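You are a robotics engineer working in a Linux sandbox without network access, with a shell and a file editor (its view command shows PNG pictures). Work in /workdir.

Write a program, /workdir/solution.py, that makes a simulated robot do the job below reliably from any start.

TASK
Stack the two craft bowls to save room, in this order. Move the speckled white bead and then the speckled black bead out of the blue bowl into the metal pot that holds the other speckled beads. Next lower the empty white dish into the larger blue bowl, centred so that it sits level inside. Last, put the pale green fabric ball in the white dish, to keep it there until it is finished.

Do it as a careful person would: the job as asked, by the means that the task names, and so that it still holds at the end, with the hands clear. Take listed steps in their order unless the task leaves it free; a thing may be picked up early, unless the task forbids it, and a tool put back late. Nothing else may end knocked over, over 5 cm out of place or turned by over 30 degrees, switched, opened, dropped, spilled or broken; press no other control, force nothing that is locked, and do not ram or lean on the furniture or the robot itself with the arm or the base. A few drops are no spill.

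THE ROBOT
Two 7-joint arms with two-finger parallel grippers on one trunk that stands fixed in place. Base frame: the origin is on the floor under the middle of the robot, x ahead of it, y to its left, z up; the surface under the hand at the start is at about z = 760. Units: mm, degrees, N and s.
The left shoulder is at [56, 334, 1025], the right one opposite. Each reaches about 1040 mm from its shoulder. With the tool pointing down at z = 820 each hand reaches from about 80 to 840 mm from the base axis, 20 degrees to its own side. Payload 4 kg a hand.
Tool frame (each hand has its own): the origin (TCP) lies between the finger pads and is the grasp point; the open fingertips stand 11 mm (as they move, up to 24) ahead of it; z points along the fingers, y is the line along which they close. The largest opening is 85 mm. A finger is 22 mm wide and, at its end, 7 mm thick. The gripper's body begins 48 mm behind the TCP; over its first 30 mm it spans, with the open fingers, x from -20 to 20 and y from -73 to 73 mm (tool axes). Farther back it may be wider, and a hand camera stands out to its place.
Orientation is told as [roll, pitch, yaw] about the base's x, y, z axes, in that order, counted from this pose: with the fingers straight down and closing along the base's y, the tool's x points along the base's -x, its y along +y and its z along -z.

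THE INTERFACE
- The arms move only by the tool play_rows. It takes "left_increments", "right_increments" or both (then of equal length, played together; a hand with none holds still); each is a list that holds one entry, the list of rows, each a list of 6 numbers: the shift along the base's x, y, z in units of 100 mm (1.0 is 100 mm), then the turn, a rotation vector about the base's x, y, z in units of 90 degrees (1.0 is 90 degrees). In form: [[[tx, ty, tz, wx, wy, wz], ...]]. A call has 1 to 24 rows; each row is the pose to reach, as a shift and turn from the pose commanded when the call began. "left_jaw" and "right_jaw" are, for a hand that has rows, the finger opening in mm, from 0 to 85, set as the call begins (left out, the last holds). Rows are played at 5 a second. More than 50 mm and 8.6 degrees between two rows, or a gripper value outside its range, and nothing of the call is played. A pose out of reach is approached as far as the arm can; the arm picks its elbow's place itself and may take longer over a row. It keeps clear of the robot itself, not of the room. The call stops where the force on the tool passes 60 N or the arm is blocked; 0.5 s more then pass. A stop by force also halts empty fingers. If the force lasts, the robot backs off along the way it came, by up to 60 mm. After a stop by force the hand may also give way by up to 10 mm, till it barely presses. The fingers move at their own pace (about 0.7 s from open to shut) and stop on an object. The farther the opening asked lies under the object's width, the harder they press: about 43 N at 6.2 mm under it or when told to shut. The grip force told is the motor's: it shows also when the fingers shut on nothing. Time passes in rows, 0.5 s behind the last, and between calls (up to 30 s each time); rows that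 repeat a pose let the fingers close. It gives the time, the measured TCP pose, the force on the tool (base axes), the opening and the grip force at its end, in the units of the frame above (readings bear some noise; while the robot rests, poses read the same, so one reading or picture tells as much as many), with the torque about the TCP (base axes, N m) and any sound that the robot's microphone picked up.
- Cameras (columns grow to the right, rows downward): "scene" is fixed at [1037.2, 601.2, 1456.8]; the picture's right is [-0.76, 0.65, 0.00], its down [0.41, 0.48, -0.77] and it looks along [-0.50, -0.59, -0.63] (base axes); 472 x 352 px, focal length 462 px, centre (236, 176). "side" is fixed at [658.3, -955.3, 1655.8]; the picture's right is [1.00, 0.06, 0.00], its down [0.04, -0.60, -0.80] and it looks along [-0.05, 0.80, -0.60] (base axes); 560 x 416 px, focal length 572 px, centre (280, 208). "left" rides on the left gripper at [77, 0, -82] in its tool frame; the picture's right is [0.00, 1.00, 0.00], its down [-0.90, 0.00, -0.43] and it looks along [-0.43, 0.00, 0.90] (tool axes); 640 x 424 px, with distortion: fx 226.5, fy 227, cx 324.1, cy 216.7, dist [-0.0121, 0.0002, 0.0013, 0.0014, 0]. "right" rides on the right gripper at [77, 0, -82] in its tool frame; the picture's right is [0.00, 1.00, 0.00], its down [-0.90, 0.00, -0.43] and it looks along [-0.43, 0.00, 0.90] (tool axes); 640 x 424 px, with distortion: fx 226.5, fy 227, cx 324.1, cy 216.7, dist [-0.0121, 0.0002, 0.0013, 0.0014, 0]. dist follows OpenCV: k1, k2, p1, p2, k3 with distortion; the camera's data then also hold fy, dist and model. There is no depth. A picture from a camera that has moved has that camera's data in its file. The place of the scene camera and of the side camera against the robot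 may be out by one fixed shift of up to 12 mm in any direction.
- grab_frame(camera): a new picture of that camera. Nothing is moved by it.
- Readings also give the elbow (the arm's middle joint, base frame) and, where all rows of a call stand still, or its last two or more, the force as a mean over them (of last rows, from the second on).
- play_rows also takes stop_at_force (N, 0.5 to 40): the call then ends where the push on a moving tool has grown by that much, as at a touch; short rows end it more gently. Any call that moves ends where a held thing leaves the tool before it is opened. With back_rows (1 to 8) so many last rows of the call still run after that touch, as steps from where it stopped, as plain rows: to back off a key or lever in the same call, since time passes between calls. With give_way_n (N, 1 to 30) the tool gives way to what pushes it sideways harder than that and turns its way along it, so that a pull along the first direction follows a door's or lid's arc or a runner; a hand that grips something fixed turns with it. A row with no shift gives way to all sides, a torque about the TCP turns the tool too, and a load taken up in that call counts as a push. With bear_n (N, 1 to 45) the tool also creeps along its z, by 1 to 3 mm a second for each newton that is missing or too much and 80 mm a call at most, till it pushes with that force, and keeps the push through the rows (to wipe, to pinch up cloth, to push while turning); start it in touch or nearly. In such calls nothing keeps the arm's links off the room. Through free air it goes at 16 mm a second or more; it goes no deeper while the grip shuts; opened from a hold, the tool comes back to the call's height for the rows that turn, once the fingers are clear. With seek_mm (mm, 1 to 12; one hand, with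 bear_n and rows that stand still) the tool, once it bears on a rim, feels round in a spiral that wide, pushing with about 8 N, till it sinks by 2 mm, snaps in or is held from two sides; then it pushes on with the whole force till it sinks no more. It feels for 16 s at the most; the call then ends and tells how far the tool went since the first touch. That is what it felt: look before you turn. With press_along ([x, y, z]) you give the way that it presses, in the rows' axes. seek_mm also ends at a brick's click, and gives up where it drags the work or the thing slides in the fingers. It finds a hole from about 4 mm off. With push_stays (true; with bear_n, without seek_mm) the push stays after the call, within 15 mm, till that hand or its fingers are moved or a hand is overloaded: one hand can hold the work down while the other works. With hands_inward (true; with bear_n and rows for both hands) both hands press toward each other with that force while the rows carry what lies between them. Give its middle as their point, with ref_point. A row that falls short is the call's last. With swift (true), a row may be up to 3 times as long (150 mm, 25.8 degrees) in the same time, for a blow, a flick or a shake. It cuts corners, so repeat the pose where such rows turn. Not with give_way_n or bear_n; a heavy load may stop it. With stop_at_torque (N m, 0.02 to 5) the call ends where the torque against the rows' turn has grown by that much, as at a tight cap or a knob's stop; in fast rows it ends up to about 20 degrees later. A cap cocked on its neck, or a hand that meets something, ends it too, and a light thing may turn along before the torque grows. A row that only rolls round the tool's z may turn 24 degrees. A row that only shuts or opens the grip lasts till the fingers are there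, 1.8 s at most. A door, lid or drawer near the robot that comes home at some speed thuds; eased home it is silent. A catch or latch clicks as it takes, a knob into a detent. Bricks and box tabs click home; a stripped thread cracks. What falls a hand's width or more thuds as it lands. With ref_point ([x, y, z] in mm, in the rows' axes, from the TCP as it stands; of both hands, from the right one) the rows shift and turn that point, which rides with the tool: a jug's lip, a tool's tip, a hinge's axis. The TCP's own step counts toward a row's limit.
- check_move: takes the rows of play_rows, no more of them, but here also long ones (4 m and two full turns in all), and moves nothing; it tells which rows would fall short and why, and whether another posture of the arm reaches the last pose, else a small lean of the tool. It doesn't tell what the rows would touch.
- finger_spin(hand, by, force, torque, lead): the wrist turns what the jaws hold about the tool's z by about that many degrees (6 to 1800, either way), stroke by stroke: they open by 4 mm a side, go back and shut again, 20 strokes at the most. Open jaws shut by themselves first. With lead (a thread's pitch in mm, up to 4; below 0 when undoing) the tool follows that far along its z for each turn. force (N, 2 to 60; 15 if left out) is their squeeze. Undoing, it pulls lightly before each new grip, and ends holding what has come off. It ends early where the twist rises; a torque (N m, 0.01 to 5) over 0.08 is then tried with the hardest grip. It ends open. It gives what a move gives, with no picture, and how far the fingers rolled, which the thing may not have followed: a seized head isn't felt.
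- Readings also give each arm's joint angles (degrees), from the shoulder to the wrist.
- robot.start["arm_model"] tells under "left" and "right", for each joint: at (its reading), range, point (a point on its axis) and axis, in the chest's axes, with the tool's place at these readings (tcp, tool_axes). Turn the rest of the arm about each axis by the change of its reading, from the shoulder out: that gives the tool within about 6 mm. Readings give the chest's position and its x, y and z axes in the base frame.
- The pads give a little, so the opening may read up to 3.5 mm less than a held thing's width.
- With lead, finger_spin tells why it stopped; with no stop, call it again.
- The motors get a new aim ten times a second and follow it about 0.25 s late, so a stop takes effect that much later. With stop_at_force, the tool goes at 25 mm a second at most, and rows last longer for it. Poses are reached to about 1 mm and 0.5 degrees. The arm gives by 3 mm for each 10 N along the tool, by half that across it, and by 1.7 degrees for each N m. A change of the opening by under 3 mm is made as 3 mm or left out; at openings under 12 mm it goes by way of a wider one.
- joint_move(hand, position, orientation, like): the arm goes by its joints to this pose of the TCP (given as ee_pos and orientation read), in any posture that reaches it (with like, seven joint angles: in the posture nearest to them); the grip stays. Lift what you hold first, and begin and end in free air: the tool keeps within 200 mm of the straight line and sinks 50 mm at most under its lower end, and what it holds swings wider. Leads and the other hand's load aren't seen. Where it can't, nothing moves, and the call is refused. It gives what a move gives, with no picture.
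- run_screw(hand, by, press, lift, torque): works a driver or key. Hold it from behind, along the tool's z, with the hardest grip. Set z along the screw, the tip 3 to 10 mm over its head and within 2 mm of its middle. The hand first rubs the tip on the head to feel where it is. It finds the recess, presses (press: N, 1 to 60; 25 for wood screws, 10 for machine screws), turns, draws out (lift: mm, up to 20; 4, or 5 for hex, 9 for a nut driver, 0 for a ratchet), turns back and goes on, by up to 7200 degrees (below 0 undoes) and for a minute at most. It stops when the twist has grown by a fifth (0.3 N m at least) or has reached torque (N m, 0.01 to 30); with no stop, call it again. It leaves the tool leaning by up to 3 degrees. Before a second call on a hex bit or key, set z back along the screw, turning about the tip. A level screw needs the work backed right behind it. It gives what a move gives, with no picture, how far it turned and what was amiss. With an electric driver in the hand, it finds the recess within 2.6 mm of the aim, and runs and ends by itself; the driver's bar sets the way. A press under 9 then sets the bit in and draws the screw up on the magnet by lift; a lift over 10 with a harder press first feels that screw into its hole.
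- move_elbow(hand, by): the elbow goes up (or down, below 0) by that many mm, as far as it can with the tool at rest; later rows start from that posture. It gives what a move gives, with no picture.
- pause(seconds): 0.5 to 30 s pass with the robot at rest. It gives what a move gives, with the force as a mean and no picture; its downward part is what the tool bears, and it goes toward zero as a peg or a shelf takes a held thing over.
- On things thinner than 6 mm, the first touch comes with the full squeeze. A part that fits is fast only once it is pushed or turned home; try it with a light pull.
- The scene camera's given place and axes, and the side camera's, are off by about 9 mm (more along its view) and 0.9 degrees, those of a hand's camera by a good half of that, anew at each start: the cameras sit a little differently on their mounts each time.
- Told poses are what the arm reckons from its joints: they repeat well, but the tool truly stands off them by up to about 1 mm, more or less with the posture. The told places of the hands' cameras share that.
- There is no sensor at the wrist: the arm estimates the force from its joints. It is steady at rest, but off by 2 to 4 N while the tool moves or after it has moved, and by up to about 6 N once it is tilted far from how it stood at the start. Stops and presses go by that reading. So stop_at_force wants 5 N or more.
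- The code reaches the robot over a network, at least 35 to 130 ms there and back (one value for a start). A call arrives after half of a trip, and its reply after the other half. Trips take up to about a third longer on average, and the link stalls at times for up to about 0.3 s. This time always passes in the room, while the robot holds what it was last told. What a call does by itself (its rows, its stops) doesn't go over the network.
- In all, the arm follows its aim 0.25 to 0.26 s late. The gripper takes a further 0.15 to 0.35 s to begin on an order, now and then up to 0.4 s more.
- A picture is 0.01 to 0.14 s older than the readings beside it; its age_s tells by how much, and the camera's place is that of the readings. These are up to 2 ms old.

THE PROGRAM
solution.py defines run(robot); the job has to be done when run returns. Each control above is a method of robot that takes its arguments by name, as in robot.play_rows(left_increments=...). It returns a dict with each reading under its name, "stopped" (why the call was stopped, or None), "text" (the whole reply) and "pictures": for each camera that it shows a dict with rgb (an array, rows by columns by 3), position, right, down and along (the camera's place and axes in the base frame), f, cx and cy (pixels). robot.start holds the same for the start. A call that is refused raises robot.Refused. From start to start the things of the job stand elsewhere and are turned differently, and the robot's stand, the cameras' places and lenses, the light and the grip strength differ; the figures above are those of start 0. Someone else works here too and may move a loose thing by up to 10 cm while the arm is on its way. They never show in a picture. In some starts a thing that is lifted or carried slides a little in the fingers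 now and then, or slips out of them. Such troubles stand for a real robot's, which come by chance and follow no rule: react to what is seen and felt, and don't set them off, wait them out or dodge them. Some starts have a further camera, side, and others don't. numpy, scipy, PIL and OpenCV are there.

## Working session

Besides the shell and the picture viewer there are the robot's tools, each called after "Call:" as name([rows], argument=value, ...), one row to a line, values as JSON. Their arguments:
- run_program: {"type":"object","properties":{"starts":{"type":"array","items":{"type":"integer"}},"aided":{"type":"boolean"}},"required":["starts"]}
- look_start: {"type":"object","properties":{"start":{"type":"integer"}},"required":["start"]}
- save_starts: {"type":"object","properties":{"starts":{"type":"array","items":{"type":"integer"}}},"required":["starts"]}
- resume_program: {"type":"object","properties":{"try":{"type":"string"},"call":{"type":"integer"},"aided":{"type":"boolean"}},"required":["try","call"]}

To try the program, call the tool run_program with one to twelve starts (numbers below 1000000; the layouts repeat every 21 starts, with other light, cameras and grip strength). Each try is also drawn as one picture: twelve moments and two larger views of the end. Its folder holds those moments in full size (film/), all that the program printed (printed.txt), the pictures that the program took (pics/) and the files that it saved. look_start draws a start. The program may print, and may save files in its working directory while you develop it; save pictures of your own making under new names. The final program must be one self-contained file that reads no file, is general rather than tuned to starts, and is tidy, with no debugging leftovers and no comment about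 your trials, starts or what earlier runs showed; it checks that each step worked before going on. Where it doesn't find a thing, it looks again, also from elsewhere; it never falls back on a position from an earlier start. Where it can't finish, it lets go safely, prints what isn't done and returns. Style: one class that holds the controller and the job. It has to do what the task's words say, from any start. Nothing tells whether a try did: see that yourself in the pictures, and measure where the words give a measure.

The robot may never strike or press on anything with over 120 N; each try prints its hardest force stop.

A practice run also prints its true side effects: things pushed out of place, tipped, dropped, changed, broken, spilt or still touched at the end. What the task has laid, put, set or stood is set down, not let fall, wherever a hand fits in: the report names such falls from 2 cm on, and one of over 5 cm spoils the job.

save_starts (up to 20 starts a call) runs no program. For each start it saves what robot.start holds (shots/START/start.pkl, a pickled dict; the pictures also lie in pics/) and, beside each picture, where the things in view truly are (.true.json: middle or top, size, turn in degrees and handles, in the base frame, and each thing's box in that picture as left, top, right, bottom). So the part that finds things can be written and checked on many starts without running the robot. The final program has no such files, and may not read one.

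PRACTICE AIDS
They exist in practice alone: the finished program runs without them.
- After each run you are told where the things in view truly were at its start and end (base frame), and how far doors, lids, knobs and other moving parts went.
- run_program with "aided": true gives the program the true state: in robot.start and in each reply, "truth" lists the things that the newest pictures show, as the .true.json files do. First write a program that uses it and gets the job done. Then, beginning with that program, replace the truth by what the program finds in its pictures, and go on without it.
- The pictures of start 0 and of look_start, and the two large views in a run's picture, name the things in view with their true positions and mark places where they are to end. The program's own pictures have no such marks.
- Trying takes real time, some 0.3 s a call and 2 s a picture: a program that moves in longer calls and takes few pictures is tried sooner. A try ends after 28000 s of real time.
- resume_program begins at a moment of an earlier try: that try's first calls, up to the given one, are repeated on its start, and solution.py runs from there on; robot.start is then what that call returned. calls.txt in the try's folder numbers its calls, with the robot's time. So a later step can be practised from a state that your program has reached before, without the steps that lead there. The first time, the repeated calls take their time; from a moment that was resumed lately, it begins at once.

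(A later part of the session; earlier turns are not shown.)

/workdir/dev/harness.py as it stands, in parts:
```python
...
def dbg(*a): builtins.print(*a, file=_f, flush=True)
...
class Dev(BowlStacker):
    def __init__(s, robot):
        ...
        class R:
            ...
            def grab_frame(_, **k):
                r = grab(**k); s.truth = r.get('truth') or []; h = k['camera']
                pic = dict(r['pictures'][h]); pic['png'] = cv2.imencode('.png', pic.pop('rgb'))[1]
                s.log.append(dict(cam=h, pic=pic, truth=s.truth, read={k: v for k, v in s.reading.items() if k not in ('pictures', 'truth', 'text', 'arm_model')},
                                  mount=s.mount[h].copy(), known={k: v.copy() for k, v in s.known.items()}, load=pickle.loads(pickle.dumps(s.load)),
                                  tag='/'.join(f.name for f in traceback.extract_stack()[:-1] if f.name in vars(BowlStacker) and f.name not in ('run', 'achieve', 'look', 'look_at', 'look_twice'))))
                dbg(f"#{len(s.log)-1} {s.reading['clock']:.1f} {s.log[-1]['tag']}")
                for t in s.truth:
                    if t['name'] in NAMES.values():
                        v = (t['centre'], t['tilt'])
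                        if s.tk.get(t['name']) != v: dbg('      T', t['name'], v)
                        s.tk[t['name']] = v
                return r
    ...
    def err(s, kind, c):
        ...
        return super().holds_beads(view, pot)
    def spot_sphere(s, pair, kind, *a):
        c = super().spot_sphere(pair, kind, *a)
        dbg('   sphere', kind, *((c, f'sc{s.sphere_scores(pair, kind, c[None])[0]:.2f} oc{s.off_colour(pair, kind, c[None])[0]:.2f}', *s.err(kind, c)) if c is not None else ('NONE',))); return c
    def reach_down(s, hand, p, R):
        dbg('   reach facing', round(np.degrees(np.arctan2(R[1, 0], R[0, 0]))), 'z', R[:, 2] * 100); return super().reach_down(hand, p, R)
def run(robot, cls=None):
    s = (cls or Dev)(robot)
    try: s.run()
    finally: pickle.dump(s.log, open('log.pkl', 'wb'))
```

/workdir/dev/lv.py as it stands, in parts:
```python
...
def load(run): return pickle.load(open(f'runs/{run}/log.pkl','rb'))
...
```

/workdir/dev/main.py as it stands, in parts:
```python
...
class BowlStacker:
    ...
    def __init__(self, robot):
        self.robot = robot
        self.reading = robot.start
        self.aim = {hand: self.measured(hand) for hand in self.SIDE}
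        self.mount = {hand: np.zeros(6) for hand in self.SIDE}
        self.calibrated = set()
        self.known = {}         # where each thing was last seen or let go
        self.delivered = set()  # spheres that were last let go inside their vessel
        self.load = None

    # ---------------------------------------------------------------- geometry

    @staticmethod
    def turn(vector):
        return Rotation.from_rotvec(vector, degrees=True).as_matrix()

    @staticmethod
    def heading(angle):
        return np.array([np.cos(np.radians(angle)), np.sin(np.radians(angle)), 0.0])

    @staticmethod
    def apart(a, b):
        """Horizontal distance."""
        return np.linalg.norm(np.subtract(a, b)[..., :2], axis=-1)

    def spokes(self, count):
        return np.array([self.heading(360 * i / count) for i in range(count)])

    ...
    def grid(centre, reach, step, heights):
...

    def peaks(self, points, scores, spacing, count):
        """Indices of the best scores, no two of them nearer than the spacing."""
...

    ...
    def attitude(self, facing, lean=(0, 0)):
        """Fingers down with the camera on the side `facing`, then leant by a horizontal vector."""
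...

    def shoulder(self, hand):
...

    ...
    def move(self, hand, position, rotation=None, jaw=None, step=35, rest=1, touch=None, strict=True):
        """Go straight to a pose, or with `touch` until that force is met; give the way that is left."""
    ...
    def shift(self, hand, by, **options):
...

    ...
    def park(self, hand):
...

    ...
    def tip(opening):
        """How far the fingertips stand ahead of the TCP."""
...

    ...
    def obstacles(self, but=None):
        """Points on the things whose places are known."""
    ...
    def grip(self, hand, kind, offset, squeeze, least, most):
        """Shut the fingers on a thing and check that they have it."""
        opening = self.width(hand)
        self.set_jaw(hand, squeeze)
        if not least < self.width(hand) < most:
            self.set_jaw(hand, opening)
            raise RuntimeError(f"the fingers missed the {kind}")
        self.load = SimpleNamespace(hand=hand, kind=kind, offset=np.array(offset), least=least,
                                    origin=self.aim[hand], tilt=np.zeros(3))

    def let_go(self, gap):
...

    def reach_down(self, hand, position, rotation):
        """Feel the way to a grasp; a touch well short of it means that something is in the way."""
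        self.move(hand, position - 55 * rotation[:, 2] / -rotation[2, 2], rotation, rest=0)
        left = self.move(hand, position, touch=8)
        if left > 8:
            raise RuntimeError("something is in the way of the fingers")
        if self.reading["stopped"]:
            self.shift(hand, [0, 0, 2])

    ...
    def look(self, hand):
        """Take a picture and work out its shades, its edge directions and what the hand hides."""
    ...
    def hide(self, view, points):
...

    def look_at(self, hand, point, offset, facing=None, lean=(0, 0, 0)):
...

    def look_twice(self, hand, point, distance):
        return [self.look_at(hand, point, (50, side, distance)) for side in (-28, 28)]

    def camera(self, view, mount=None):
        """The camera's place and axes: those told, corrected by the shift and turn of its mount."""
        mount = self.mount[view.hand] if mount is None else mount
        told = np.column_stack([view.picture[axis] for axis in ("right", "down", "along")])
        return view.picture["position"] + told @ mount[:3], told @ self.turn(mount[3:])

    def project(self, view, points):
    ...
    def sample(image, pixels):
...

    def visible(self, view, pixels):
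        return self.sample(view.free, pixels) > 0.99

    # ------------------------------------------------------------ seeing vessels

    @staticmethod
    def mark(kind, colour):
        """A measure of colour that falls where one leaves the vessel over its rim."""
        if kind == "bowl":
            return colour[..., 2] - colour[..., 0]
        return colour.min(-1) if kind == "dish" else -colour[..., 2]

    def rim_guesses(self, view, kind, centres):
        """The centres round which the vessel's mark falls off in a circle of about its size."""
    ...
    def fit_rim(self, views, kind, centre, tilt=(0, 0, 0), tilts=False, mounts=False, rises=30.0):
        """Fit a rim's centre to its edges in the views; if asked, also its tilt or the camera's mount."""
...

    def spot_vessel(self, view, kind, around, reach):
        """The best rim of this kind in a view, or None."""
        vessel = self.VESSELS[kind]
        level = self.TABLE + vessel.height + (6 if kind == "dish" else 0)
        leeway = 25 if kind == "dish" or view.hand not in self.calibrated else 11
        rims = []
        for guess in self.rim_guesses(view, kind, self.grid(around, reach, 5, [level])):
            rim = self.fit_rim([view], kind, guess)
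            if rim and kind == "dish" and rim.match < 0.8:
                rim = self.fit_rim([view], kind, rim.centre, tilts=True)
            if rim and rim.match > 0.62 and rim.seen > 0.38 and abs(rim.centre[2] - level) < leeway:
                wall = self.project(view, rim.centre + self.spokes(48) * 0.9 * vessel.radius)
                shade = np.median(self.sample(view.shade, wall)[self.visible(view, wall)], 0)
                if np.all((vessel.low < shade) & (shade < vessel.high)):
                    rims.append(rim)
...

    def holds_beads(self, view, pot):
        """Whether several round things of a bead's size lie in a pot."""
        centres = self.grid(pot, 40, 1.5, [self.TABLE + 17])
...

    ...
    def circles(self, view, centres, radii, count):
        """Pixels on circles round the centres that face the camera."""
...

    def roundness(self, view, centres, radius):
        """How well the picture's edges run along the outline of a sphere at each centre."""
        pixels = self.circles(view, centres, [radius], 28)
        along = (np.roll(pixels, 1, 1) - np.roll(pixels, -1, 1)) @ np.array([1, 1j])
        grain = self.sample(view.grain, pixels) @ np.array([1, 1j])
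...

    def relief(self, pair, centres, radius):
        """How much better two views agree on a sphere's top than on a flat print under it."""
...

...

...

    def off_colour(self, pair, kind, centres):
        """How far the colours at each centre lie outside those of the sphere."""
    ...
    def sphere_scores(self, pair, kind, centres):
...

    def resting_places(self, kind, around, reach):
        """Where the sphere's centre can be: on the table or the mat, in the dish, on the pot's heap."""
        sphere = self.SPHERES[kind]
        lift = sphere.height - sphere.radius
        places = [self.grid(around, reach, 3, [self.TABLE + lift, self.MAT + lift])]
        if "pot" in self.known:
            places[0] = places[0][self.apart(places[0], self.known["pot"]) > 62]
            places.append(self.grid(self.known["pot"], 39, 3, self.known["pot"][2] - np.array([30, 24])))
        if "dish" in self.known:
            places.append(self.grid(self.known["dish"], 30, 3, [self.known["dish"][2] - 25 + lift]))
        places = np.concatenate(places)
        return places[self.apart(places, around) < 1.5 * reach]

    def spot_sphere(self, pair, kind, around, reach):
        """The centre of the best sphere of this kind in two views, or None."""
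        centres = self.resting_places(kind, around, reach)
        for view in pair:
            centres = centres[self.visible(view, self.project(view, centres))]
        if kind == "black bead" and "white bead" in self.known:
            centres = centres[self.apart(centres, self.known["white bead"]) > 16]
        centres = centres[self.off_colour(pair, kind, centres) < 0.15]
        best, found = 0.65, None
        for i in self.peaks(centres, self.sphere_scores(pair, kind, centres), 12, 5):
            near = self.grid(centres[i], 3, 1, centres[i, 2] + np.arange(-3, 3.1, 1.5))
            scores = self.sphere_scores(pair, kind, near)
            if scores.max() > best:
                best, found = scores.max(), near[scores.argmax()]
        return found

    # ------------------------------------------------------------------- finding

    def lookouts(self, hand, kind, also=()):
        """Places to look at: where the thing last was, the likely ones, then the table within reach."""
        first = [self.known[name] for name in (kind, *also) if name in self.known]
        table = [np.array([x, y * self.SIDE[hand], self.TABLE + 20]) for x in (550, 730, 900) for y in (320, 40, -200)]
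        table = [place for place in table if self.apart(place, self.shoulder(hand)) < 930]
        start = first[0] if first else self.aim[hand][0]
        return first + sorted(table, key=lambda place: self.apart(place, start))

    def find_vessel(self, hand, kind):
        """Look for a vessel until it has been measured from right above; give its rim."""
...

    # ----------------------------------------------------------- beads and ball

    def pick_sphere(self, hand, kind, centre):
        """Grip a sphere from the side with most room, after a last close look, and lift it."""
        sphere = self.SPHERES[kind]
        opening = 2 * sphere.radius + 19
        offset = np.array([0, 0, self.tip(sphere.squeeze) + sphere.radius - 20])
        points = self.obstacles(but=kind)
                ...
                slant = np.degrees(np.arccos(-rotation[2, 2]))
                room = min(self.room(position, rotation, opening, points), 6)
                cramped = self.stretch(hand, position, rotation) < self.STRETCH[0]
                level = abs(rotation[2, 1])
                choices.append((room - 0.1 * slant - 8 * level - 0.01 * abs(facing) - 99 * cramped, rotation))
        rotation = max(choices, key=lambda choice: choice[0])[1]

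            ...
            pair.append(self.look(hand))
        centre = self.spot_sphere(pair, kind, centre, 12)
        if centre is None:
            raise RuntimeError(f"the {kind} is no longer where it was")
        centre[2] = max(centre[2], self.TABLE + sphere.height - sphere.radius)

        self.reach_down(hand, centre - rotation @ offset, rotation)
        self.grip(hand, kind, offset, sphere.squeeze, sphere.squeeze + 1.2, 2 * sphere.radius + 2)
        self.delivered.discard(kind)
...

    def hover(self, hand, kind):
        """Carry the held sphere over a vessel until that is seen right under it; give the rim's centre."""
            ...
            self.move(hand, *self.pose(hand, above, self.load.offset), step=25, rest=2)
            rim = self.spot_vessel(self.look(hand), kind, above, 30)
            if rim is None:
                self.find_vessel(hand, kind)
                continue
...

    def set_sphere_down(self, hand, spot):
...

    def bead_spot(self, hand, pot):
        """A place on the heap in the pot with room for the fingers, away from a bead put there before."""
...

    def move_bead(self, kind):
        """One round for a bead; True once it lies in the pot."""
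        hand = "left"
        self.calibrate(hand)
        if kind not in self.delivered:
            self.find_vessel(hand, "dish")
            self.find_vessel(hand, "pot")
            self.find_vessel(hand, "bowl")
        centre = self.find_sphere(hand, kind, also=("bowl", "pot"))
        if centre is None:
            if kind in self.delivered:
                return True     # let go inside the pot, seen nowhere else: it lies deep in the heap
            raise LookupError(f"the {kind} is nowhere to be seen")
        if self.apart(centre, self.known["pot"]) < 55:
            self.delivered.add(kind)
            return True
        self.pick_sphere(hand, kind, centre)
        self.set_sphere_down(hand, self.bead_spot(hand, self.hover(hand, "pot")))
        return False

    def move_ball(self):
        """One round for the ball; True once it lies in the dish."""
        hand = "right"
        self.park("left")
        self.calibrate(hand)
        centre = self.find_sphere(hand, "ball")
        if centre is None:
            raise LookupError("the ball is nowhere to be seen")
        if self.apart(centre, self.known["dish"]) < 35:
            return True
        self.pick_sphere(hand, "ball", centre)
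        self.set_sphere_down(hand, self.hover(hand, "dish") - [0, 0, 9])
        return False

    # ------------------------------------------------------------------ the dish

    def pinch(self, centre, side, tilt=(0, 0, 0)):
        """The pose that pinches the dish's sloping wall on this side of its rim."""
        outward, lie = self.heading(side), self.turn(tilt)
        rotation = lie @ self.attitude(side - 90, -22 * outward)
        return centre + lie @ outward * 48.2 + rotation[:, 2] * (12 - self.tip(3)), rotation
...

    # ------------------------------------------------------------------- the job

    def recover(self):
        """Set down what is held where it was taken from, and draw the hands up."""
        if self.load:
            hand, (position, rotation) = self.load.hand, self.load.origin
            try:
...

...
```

View /workdir/dev/m1.png

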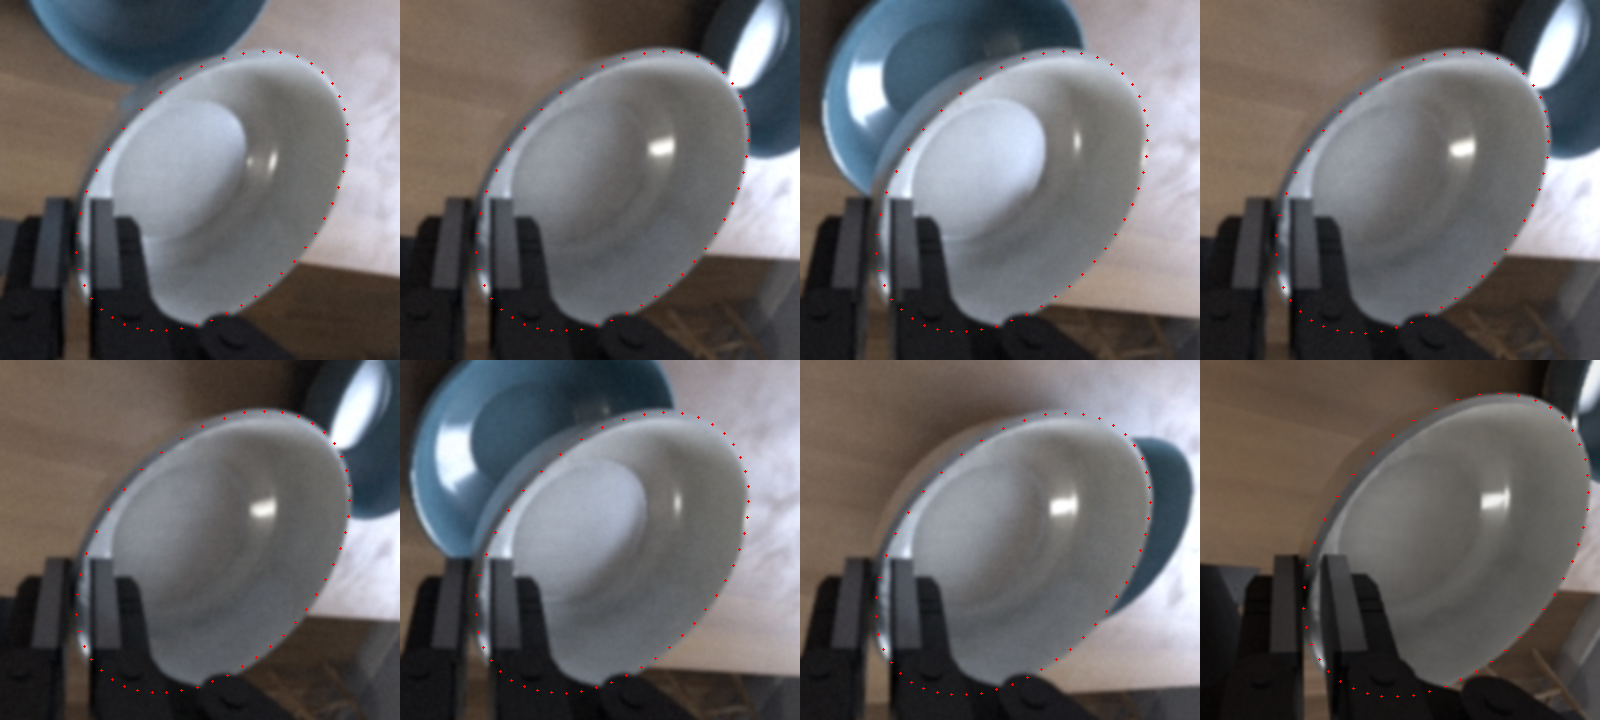

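```bash
cd /workdir; python - <<'E'
s=open('dev/main.py').read()
def between(a,b,new):
    global s
    i=s.index(a); j=s.index(b,i); s=s[:i]+new+s[j:]
def rep(a,b):
    global s
    assert s.count(a)==1,(a,s.count(a)); s=s.replace(a,b)

rep('''    def spokes(self, count):''','''    @staticmethod
    def tilt_of(normal):
        """The turn that takes the vertical into a normal."""
        return np.cross([0, 0, 1], normal) * np.degrees(1 / np.sinc(np.arccos(min(normal[2], 1)) / np.pi))

    def spokes(self, count):''')
rep('''    def visible(self, view, pixels):
        return self.sample(view.free, pixels) > 0.99
''','''    def visible(self, view, pixels):
        return self.sample(view.free, pixels) > 0.99

    def agreement(self, view, outlines):
        """How well the picture's edges run along each closed outline, from -1 to 1."""
        along = (np.roll(outlines, 1, 1) - np.roll(outlines, -1, 1)) @ np.array([1, 1j])
        grain = self.sample(view.grain, outlines) @ np.array([1, 1j])
        seen = self.visible(view, outlines)
        agree = -(grain * np.exp(-2j * np.angle(along))).real
        return (agree * seen).sum(1) / np.maximum(seen.sum(1), 0.65 * outlines.shape[1])
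''')
between('    def roundness(','    def relief(','''    def roundness(self, view, centres, radius):
        return self.agreement(view, self.circles(view, centres, [radius], 28))

''')
between('    def spot_vessel(','    def holds_beads(','''    def has_colour(self, view, kind, centre, tilt):
        vessel = self.VESSELS[kind]
        wall = self.project(view, centre + self.spokes(48) @ self.turn(tilt).T * 0.9 * vessel.radius)
        seen = self.visible(view, wall)
        if seen.sum() < 12:
            return False
        shade = np.median(self.sample(view.shade, wall)[seen], 0)
        return np.all((vessel.low < shade) & (shade < vessel.high))

    def best_ring(self, views, centres, lies, cost=0):
        """Of these poses of the dish's rim, the one that the pictures bear out best, and how well."""
        rings = centres[:, None] + self.spokes(40) * 49.3 @ lies.transpose(0, 2, 1)
        scores = np.mean([self.agreement(view, self.project(view, rings)) for view in views], 0)
        best = (scores - cost).argmax()
        return centres[best], lies[best], scores[best]

    def spot_vessel(self, views, kind, around, reach):
        """The rim of this kind that lies nearest to a place, or None."""
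        level = self.TABLE + self.VESSELS[kind].height + (6 if kind == "dish" else 0)
        leeway = 11 if views[0].hand in self.calibrated else 25
        rims = []
        for guess in self.rim_guesses(views[0], kind, self.grid(around, reach, 5, [level])):
            rim = self.fit_rim(views, kind, guess, tilts=kind == "dish" and len(views) > 1)
            if (rim and rim.match > 0.62 and rim.seen > 0.38 and abs(rim.centre[2] - level) < leeway
                    and self.has_colour(views[0], kind, rim.centre, rim.tilt)):
                rims.append(rim)
        return min(rims, key=lambda rim: self.apart(rim.centre, around), default=None)

    def spot_tilted_dish(self, pair, around, reach):
        """The rim of a dish that leans on something or is perched on it, or None."""
        dice = np.random.default_rng(0)
        for guess in self.rim_guesses(pair[0], "dish", self.grid(around, reach, 5, [self.TABLE + 45]))[:3]:
            if not self.has_colour(pair[0], "dish", guess, (0, 0, 0)):
                continue
            centre, tilt = guess, np.zeros(3)
            for count, shifts, turns in ((60000, 24, 52), (12000, 8, 14), (6000, 3, 5), (3000, 1, 2)):
                centres = centre + dice.uniform(-shifts, shifts, (count, 3))
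                lies = self.turn(tilt + dice.uniform(-turns, turns, (count, 3)) * [1, 1, 0])
                centre, lie, match = self.best_ring(pair, centres, lies)
                tilt = self.tilt_of(lie[:, 2])
            if match > 0.55 and self.has_colour(pair[0], "dish", centre, tilt):
                return SimpleNamespace(centre=centre, tilt=tilt, match=match, seen=1.0)
        return None

''')
between('    def resting_places(','    # ----------------------------------------------------------- beads and ball','''    def resting_places(self, kind, around, reach):
        """Where the sphere's centre can be: on the table or the mat, in the bowl or dish, on the pot's heap."""
        lift = self.SPHERES[kind].height - self.SPHERES[kind].radius
        places = self.grid(around, reach, 3, [self.TABLE + lift, self.MAT + lift])
        for vessel, radius, depths in (("bowl", 36, [35.5]), ("dish", 30, [25.5]), ("pot", 39, [42.5, 36.5])):
            if vessel in self.known:
                rim = self.known[vessel]
                inside = self.grid(rim, radius, 3, rim[2] + lift - np.array(depths))
                places = np.concatenate([places[self.apart(places, rim) > self.VESSELS[vessel].radius], inside])
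        return places[self.apart(places, around) < 1.5 * reach]

    def spot_sphere(self, pair, kind, centres):
        """The best sphere of this kind in two views, among these centres, or None."""
        for view in pair:
            centres = centres[self.visible(view, self.project(view, centres))]
        if kind == "black bead" and "white bead" in self.known:
            centres = centres[self.apart(centres, self.known["white bead"]) > 16]
        centres = centres[self.off_colour(pair, kind, centres) < 0.15]
        best = None
        for i in self.peaks(centres, self.sphere_scores(pair, kind, centres), 12, 5):
            near = self.grid(centres[i], 3, 1, [centres[i, 2]])
            scores = self.sphere_scores(pair, kind, near)
            if scores.max() > (best.match if best else 0.65):
                best = SimpleNamespace(centre=near[scores.argmax()], match=scores.max())
        return best

    # ------------------------------------------------------------------- finding

    def lookouts(self, hand, kind, also):
        """Places to look at: where the thing last was, the likely ones, then the table within reach."""
        first = [self.known[name] for name in (kind, *also) if name in self.known]
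        table = [np.array([x, y * self.SIDE[hand], 0]) for x in (550, 730, 900) for y in (320, 40, -200)]
        table = [place for place in table if self.apart(place, self.shoulder(hand)) < 930]
        start = first[0] if first else self.aim[hand][0]
        return first + sorted(table, key=lambda place: self.apart(place, start))

    def spot(self, pair, kind, place):
        if kind in self.SPHERES:
            return self.spot_sphere(pair, kind, self.resting_places(kind, place, 190))
        rim = self.spot_vessel(pair, kind, place, 300)
        if rim is None and kind == "dish":
            return self.spot_tilted_dish(pair, place, 200)
        if rim and kind == "pot" and self.apart(rim.centre, place) < 40 and not self.holds_beads(pair[0], rim.centre):
            return None
        return rim

    def search(self, hand, kind, also=()):
        """Look for a thing, from place to place, until it has been measured from right above; or give None."""
        for distance in (135, 200):
            for place in self.lookouts(hand, kind, also):
                for _ in range(3):
                    place = np.r_[place[:2], self.TABLE + 30]
                    pair = [self.look_at(hand, place, (50, side, distance)) for side in (-28, 28)]
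                    thing = self.spot(pair, kind, place)
                    if thing is None:
                        break
                    if self.apart(thing.centre, place) < 40:
                        self.known[kind], thing.pair = thing.centre, pair
                        return thing
                    place = thing.centre
        return None

    def find(self, hand, kind, also=()):
        thing = self.search(hand, kind, also)
        if thing is None:
            raise LookupError(f"the {kind} is nowhere to be seen")
        return thing

    def calibrate(self, hand):
        """Find how the camera sits on its mount, from views of the bowl's rim from several sides."""
        if hand in self.calibrated:
            return
        stations = [(0, 25, (-20, 0, 150)), (0, 32, (10, 0, 85)), (60, 0, (67, 30, 85)),
                    (-20, 0, (77, -50, 155)), (-85, 0, (67, 0, 85)), (0, 25, (-20, 0, 150))]
        bowl = np.r_[self.find(hand, "bowl").centre[:2], self.TABLE + self.VESSELS["bowl"].height]
        views = [self.look_at(hand, bowl, offset, facing * self.SIDE[hand], (lean, 0, 0))
                 for facing, lean, offset in stations]
        rim = self.fit_rim(views, "bowl", bowl, mounts=True, rises=0.5)
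        if rim is None or rim.match < 0.6:
            self.mount[hand] = np.zeros(6)
            raise RuntimeError("the views of the bowl do not agree")
        self.known["bowl"] = rim.centre
        self.calibrated.add(hand)

''')
between('    def look_twice(','    def camera(','')
rep('''        opening = 2 * sphere.radius + 19
''','''        opening = 2 * sphere.radius + 17
''')
rep('''                room = min(self.room(position, rotation, opening, points), 6)
                cramped = self.stretch(hand, position, rotation) < self.STRETCH[0]
                level = abs(rotation[2, 1])
                choices.append((room - 0.1 * slant - 8 * level - 0.01 * abs(facing) - 99 * cramped, rotation))
''','''                room = min(self.room(position, rotation, opening, points), 5)
                cramped = self.stretch(hand, position, rotation) < self.STRETCH[0]
                uneven = abs(rotation[2, 1])    # one fingertip lower than the other
                choices.append((room - 0.2 * slant - 8 * uneven - 0.005 * abs(facing) - 99 * cramped, rotation))
''')
rep('''        centre = self.spot_sphere(pair, kind, centre, 12)
        if centre is None:
            raise RuntimeError(f"the {kind} is no longer where it was")
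        centre[2] = max(centre[2], self.TABLE + sphere.height - sphere.radius)

        self.reach_down(hand, centre - rotation @ offset, rotation)
''','''        again = self.spot_sphere(pair, kind, self.grid(centre, 6, 3, [centre[2]]))
        if again is None:
            raise RuntimeError(f"the {kind} is no longer where it was")

        self.reach_down(hand, again.centre - rotation @ offset, rotation)
''')
rep('''self.spot_vessel(self.look(hand), kind, above, 30)
            if rim is None:
                self.find_vessel(hand, kind)''','''self.spot_vessel([self.look(hand)], kind, above, 30)
            if rim is None:
                self.find(hand, kind)''')
rep('''origin=self.aim[hand], tilt=np.zeros(3))''','''origin=self.aim[hand])''')
between('    def move_bead(','    # ------------------------------------------------------------------- the job','''    def move_bead(self, kind):
        """One round for a bead; True once it lies in the pot."""
        hand = "left"
        self.calibrate(hand)
        if not self.surveyed:
            for vessel in ("dish", "pot", "bowl"):
                self.find(hand, vessel)
            self.surveyed = True
        bead = self.search(hand, kind, also=("bowl", "pot"))
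        if bead is None:
            if kind in self.delivered:
                return True     # let go inside the pot, seen nowhere else: it lies deep in the heap
            raise LookupError(f"the {kind} is nowhere to be seen")
        if self.apart(bead.centre, self.known["pot"]) < 55:
            self.delivered.add(kind)
            return True
        if kind == "white bead":
            neighbour = self.spot_sphere(bead.pair, "black bead", self.resting_places(kind, bead.centre, 45))
            if neighbour:
                self.known["black bead"] = neighbour.centre
        self.pick_sphere(hand, kind, bead.centre)
        self.set_sphere_down(hand, self.bead_spot(hand, self.hover(hand, "pot")))
        return False

    def move_ball(self):
        """One round for the ball; True once it lies in the dish."""
        hand = "right"
        self.park("left")
        self.calibrate(hand)
        ball = self.find(hand, "ball")
        if self.apart(ball.centre, self.known["dish"]) < 35:
            return True
        self.pick_sphere(hand, "ball", ball.centre)
        self.set_sphere_down(hand, self.hover(hand, "dish") - [0, 0, 9])
        return False

    # ------------------------------------------------------------------ the dish

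    def pinch(self, centre, tilt, facing, way):
        """The pose that pinches the dish's sloping wall, to the left of `facing` (way 1) or to its right (-1)."""
        outward, lie = self.heading(facing + 90 * way), self.turn(tilt)
        rotation = lie @ self.attitude(facing, -22 * outward)
        return centre + lie @ outward * 48.2 + rotation[:, 2] * (12 - self.tip(3)), rotation

    def best_pinch(self, hand, centre, tilt, ways, points):
        """The facing and way of the pinch that has most room, an easy reach and the most upright hand."""
        def merit(choice):
            position, rotation = self.pinch(centre, tilt, *choice)
            stretch = self.stretch(hand, position + [0, 0, 50], rotation)
            strain = abs(stretch - np.clip(stretch, *self.STRETCH))
            slant = np.degrees(np.arccos(-rotation[2, 2]))
            room = min(self.room(position, rotation, 18, points), 15)
            return room - strain - 0.4 * slant - 0.04 * abs(choice[0] - 20) + 2 * choice[1]

        return max(((facing, way) for facing in range(-90, 76, 10) for way in ways), key=merit)

    def pick_dish(self, hand, rim):
        """Pinch the dish's wall, after a last close look, and lift it."""
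        facing, way = self.best_pinch(hand, rim.centre, rim.tilt, (1, -1), self.obstacles(but="dish"))
        position, rotation = self.pinch(rim.centre, rim.tilt, facing, way)
        self.move(hand, rim.centre - rotation @ [45, -15 * way, 105], rotation, jaw=18, rest=2, strict=False)
        near = self.grid(rim.centre, 3, 1, rim.centre[2] + np.arange(-3, 4))
        if self.best_ring([self.look(hand)], near, self.turn([rim.tilt] * len(near)))[2] < 0.45:
            raise RuntimeError("the dish is no longer where it was")

        self.reach_down(hand, position, rotation)
        self.grip(hand, "dish", (rim.centre - position) @ rotation, 0, 1.5, 12)
        self.load.way, self.load.lie = way, rotation.T @ self.turn(rim.tilt)
        self.load.gripped = self.load.offset, self.load.lie
        self.shift(hand, [0, 0, 12], step=10, rest=0)
        self.shift(hand, [0, 0, max(self.CLEAR + 14 - rim.centre[2], 30)], step=15, rest=2)

    def look_past_dish(self, hand):
        """Measure how far the dish has swung or slid in the fingers; give the view, with the dish hidden."""
        view = self.look(hand)
        position, rotation = self.aim[hand]
        offset, lie = self.load.gripped
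        changes = np.mgrid[-14:15:2, -30:31:2, -4:10].reshape(3, -1).T     # two swings and a slide
        swings, pads = self.turn(changes * [1, 1, 0]), np.array([0, 0, self.tip(3) - 6])
        offsets = pads + swings @ (offset - pads) + changes * [0, 0, 1]
        centre, lie, match = self.best_ring(
            [view], position + offsets @ rotation.T, rotation @ swings @ lie, abs(changes) @ [0.006, 0.004, 0.012])
        if match < 0.33:
            raise RuntimeError("the dish does not hang as it was gripped")
        self.load.offset, self.load.lie = (centre - position) @ rotation, rotation.T @ lie
        body = np.concatenate([self.spokes(24) * radius - [0, 0, depth] for radius, depth in ((51, 0), (46, 16), (36, 30))])
        self.hide(view, centre + body @ lie.T)
        return view

    def carry_dish(self, hand, centre, facing, **options):
        """Bring the held dish's rim, level, to this centre."""
        rotation = self.attitude(facing, -22 * self.heading(facing + 90 * self.load.way))
        rotation = self.turn(-self.tilt_of(rotation @ self.load.lie[:, 2])) @ rotation
        return self.move(hand, centre - rotation @ self.load.offset, rotation, **options)

    def lower_dish(self, hand):
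        """Carry the dish over the bowl, make sure that the bowl is under it, and set it down inside."""
        self.known.pop("dish")
        self.look_past_dish(hand)
        for back in (0, 110, 0, 210, 0, 0):
            bowl = self.known["bowl"]
            facing = self.best_pinch(hand, bowl, np.zeros(3), [self.load.way], self.obstacles(but="bowl"))[0]
            above = np.r_[bowl[:2], self.CLEAR + 26]
            self.carry_dish(hand, above - back * self.heading(facing), facing, step=20, rest=2, strict=not back)
            view = self.look_past_dish(hand)
            rim = None if back else self.fit_rim([view], "bowl", bowl, rises=0.3)
            if rim and rim.match > 0.6 and self.apart(rim.centre, bowl) < 5:
                break
            rim = self.spot_vessel([view], "bowl", bowl, 170)
            if rim:
                self.known["bowl"] = rim.centre
        else:
            raise RuntimeError("the bowl is not seen under the dish")
        seat = bowl - 3 * self.heading(facing + 90 * self.load.way) + [0, 0, 2]     # leaves room for the outer finger
        self.carry_dish(hand, seat + [0, 0, 38], facing, step=15)
        if self.carry_dish(hand, seat, facing, touch=6) > 14:
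            raise RuntimeError("the dish meets something too high up")
        self.let_go(3.5)

    def move_dish(self):
        """One round for the dish; True once it sits centred, level and deep in the bowl."""
        hand = "left"
        bowl = self.find(hand, "bowl")
        dish = self.find(hand, "dish", also=("bowl",))
        if (self.apart(dish.centre, bowl.centre) < 5 and np.linalg.norm(dish.tilt) < 4
                and dish.centre[2] < bowl.centre[2]):
            return True
        self.pick_dish(hand, dish)
        self.lower_dish(hand)
        return False

''')
rep('''        self.load = None

    # ---------------------------------------------------------------- geometry''','''        self.surveyed = False   # whether the vessels' places are fresh
        self.load = None

    # ---------------------------------------------------------------- geometry''')
rep('''        """Set down what is held where it was taken from, and draw the hands up."""
''','''        """Set down what is held where it was taken from, and draw the hands up."""
        self.surveyed = False
''')
open('dev/main.py','w').write(s)
h=open('dev/harness.py').read()
h=h.replace("'look_twice'","'search'")
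i=h.index("    def spot_sphere"); j=h.index("    def reach_down")
h=h[:i]+'''    def spot_sphere(s, pair, kind, *a):
        r = super().spot_sphere(pair, kind, *a)
        dbg('   sphere', kind, *((r.centre, f'sc{r.match:.2f} oc{s.off_colour(pair, kind, r.centre[None])[0]:.2f}', *s.err(kind, r.centre)) if r else ('NONE',))); return r
    def best_ring(s, views, c, l, cost=0):
        r = super().best_ring(views, c, l, cost)
        if len(c) not in (60000, 12000, 6000): dbg('   ring', r[0], s.tilt_of(r[1][:, 2]), f'm{r[2]:.2f}', *s.err('dish', r[0]))
        return r
'''+h[j:]
open('dev/harness.py','w').write(h)
E
cat dev/main.py dev/harness.py > solution.py; python -m pyflakes dev/main.py 2>/dev/null; python -c "import ast;ast.parse(open('solution.py').read())"
```

```text
(no output)
```

Call:
run_program(starts=[3,11,10], aided=true)

```text
start 3: the program ran to its end; ended at 256 s after 186 calls; force stops 0; side effects: none; picture: runs/010_start3/film.png
truly, at the start (base frame, mm): finished fabric bead middle [570.0, 18.0, 780.0], turned -90.0 degrees; pot of finished beads middle [840.0, 260.0, 790.0], turned -170.0 degrees; finished fabric bead middle [570.0, -18.0, 780.0], turned -90.0 degrees; sorting dish middle [500.0, 156.0, 776.0], turned -141.0 degrees; scrap bowl middle [570.0, 0.0, 782.0], turned -90.0 degrees; fabric ball middle [855.0, -220.0, 781.0], turned -90.0 degrees
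truly, at the end (base frame, mm): finished fabric bead middle [856.0, 260.0, 795.0], turned -157.0 degrees; pot of finished beads middle [840.0, 260.0, 790.0], turned -170.0 degrees; finished fabric bead middle [823.0, 259.0, 795.0], turned -103.0 degrees; sorting dish middle [569.0, 8.0, 783.0], turned -134.0 degrees; scrap bowl middle [570.0, 9.0, 782.0], turned -86.0 degrees; fabric ball middle [573.0, 6.0, 790.0], turned -79.0 degrees
truly, parts that move: bail of the pot of finished beads turns from 0 (shut) to 165 (open) degrees: -0 at the start, -0 to -0 on the way, -0 at the end; craft scale tare button slides from 0 (shut) to 2 (open) mm: -0 at the start, -0 to -0 on the way, -0 at the end
The job is done.

start 11: the program ran to its end; ended at 251 s after 186 calls; force stops 0; side effects: none; picture: runs/010_start11/film.png
truly, at the start (base frame, mm): finished fabric bead middle [570.0, 18.0, 780.0], turned -90.0 degrees; pot of finished beads middle [821.0, 190.0, 790.0], turned 2.0 degrees; finished fabric bead middle [570.0, -18.0, 780.0], turned -90.0 degrees; sorting dish middle [482.0, 172.0, 776.0], turned -119.0 degrees; scrap bowl middle [570.0, 0.0, 782.0], turned -90.0 degrees; fabric ball middle [855.0, -220.0, 781.0], turned -90.0 degrees; finished fabric bead middle [798.0, 207.0, 777.0], turned -98.0 degrees; finished fabric bead middle [795.0, 179.0, 777.0], turned -98.0 degrees; finished fabric bead middle [825.0, 218.0, 777.0], turned -98.0 degrees; finished fabric bead middle [821.0, 190.0, 777.0], turned -98.0 degrees; finished fabric bead middle [817.0, 162.0, 777.0], turned -98.0 degrees
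truly, at the end (base frame, mm): finished fabric bead middle [838.0, 188.0, 795.0], turned -154.0 degrees; pot of finished beads middle [821.0, 190.0, 790.0], turned 2.0 degrees; finished fabric bead middle [804.0, 192.0, 795.0], turned -13.0 degrees; sorting dish middle [571.0, 7.0, 783.0], turned -113.0 degrees; scrap bowl middle [570.0, 8.0, 782.0], turned -87.0 degrees; fabric ball middle [574.0, 3.0, 790.0], turned -78.0 degrees
truly, parts that move: bail of the pot of finished beads turns from 0 (shut) to 165 (open) degrees: -0 at the start, -0 to -0 on the way, -0 at the end; craft scale tare button slides from 0 (shut) to 2 (open) mm: -0 at the start, -0 to -0 on the way, -0 at the end; bail of the small aluminium pot turns from 0 (shut) to 165 (open) degrees: -0 at the start, -0 to -0 on the way, -0 at the end; sewing box lid turns from 0 (shut) to 93 (open) degrees: -0 at the start, -0 to -0 on the way, -0 at the end
The job is done.

start 10: the program ran to its end; ended at 309 s after 221 calls; force stops 0; side effects: none; picture: runs/010_start10/film.png
truly, at the start (base frame, mm): finished fabric bead middle [570.0, 18.0, 780.0], turned -90.0 degrees; pot of finished beads middle [928.0, 255.0, 790.0], turned -71.0 degrees; finished fabric bead middle [570.0, -18.0, 780.0], turned -90.0 degrees; sorting dish middle [493.0, 204.0, 776.0], turned 19.0 degrees; scrap bowl middle [570.0, 0.0, 782.0], turned -90.0 degrees; fabric ball middle [855.0, -220.0, 781.0], turned -90.0 degrees
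truly, at the end (base frame, mm): finished fabric bead middle [943.0, 249.0, 795.0], turned -33.0 degrees; pot of finished beads middle [928.0, 255.0, 790.0], turned -71.0 degrees; finished fabric bead middle [913.0, 256.0, 797.0], turned -22.0 degrees; sorting dish middle [568.0, 5.0, 783.0], turned 20.0 degrees; scrap bowl middle [568.0, 5.0, 782.0], turned -90.0 degrees; fabric ball middle [560.0, 4.0, 789.0], turned -47.0 degrees
truly, parts that move: craft scale tare button slides from 0 (shut) to 2 (open) mm: -0 at the start, -0 to -0 on the way, -0 at the end; bail of the pot of finished beads turns from 0 (shut) to 165 (open) degrees: -0 at the start, -0 to -0 on the way, -0 at the end; sewing box lid turns from 0 (shut) to 93 (open) degrees: -0 at the start, -0 to -0 on the way, -0 at the end
Trying again: the dish slipped out of the fingers.
The job is done.
```

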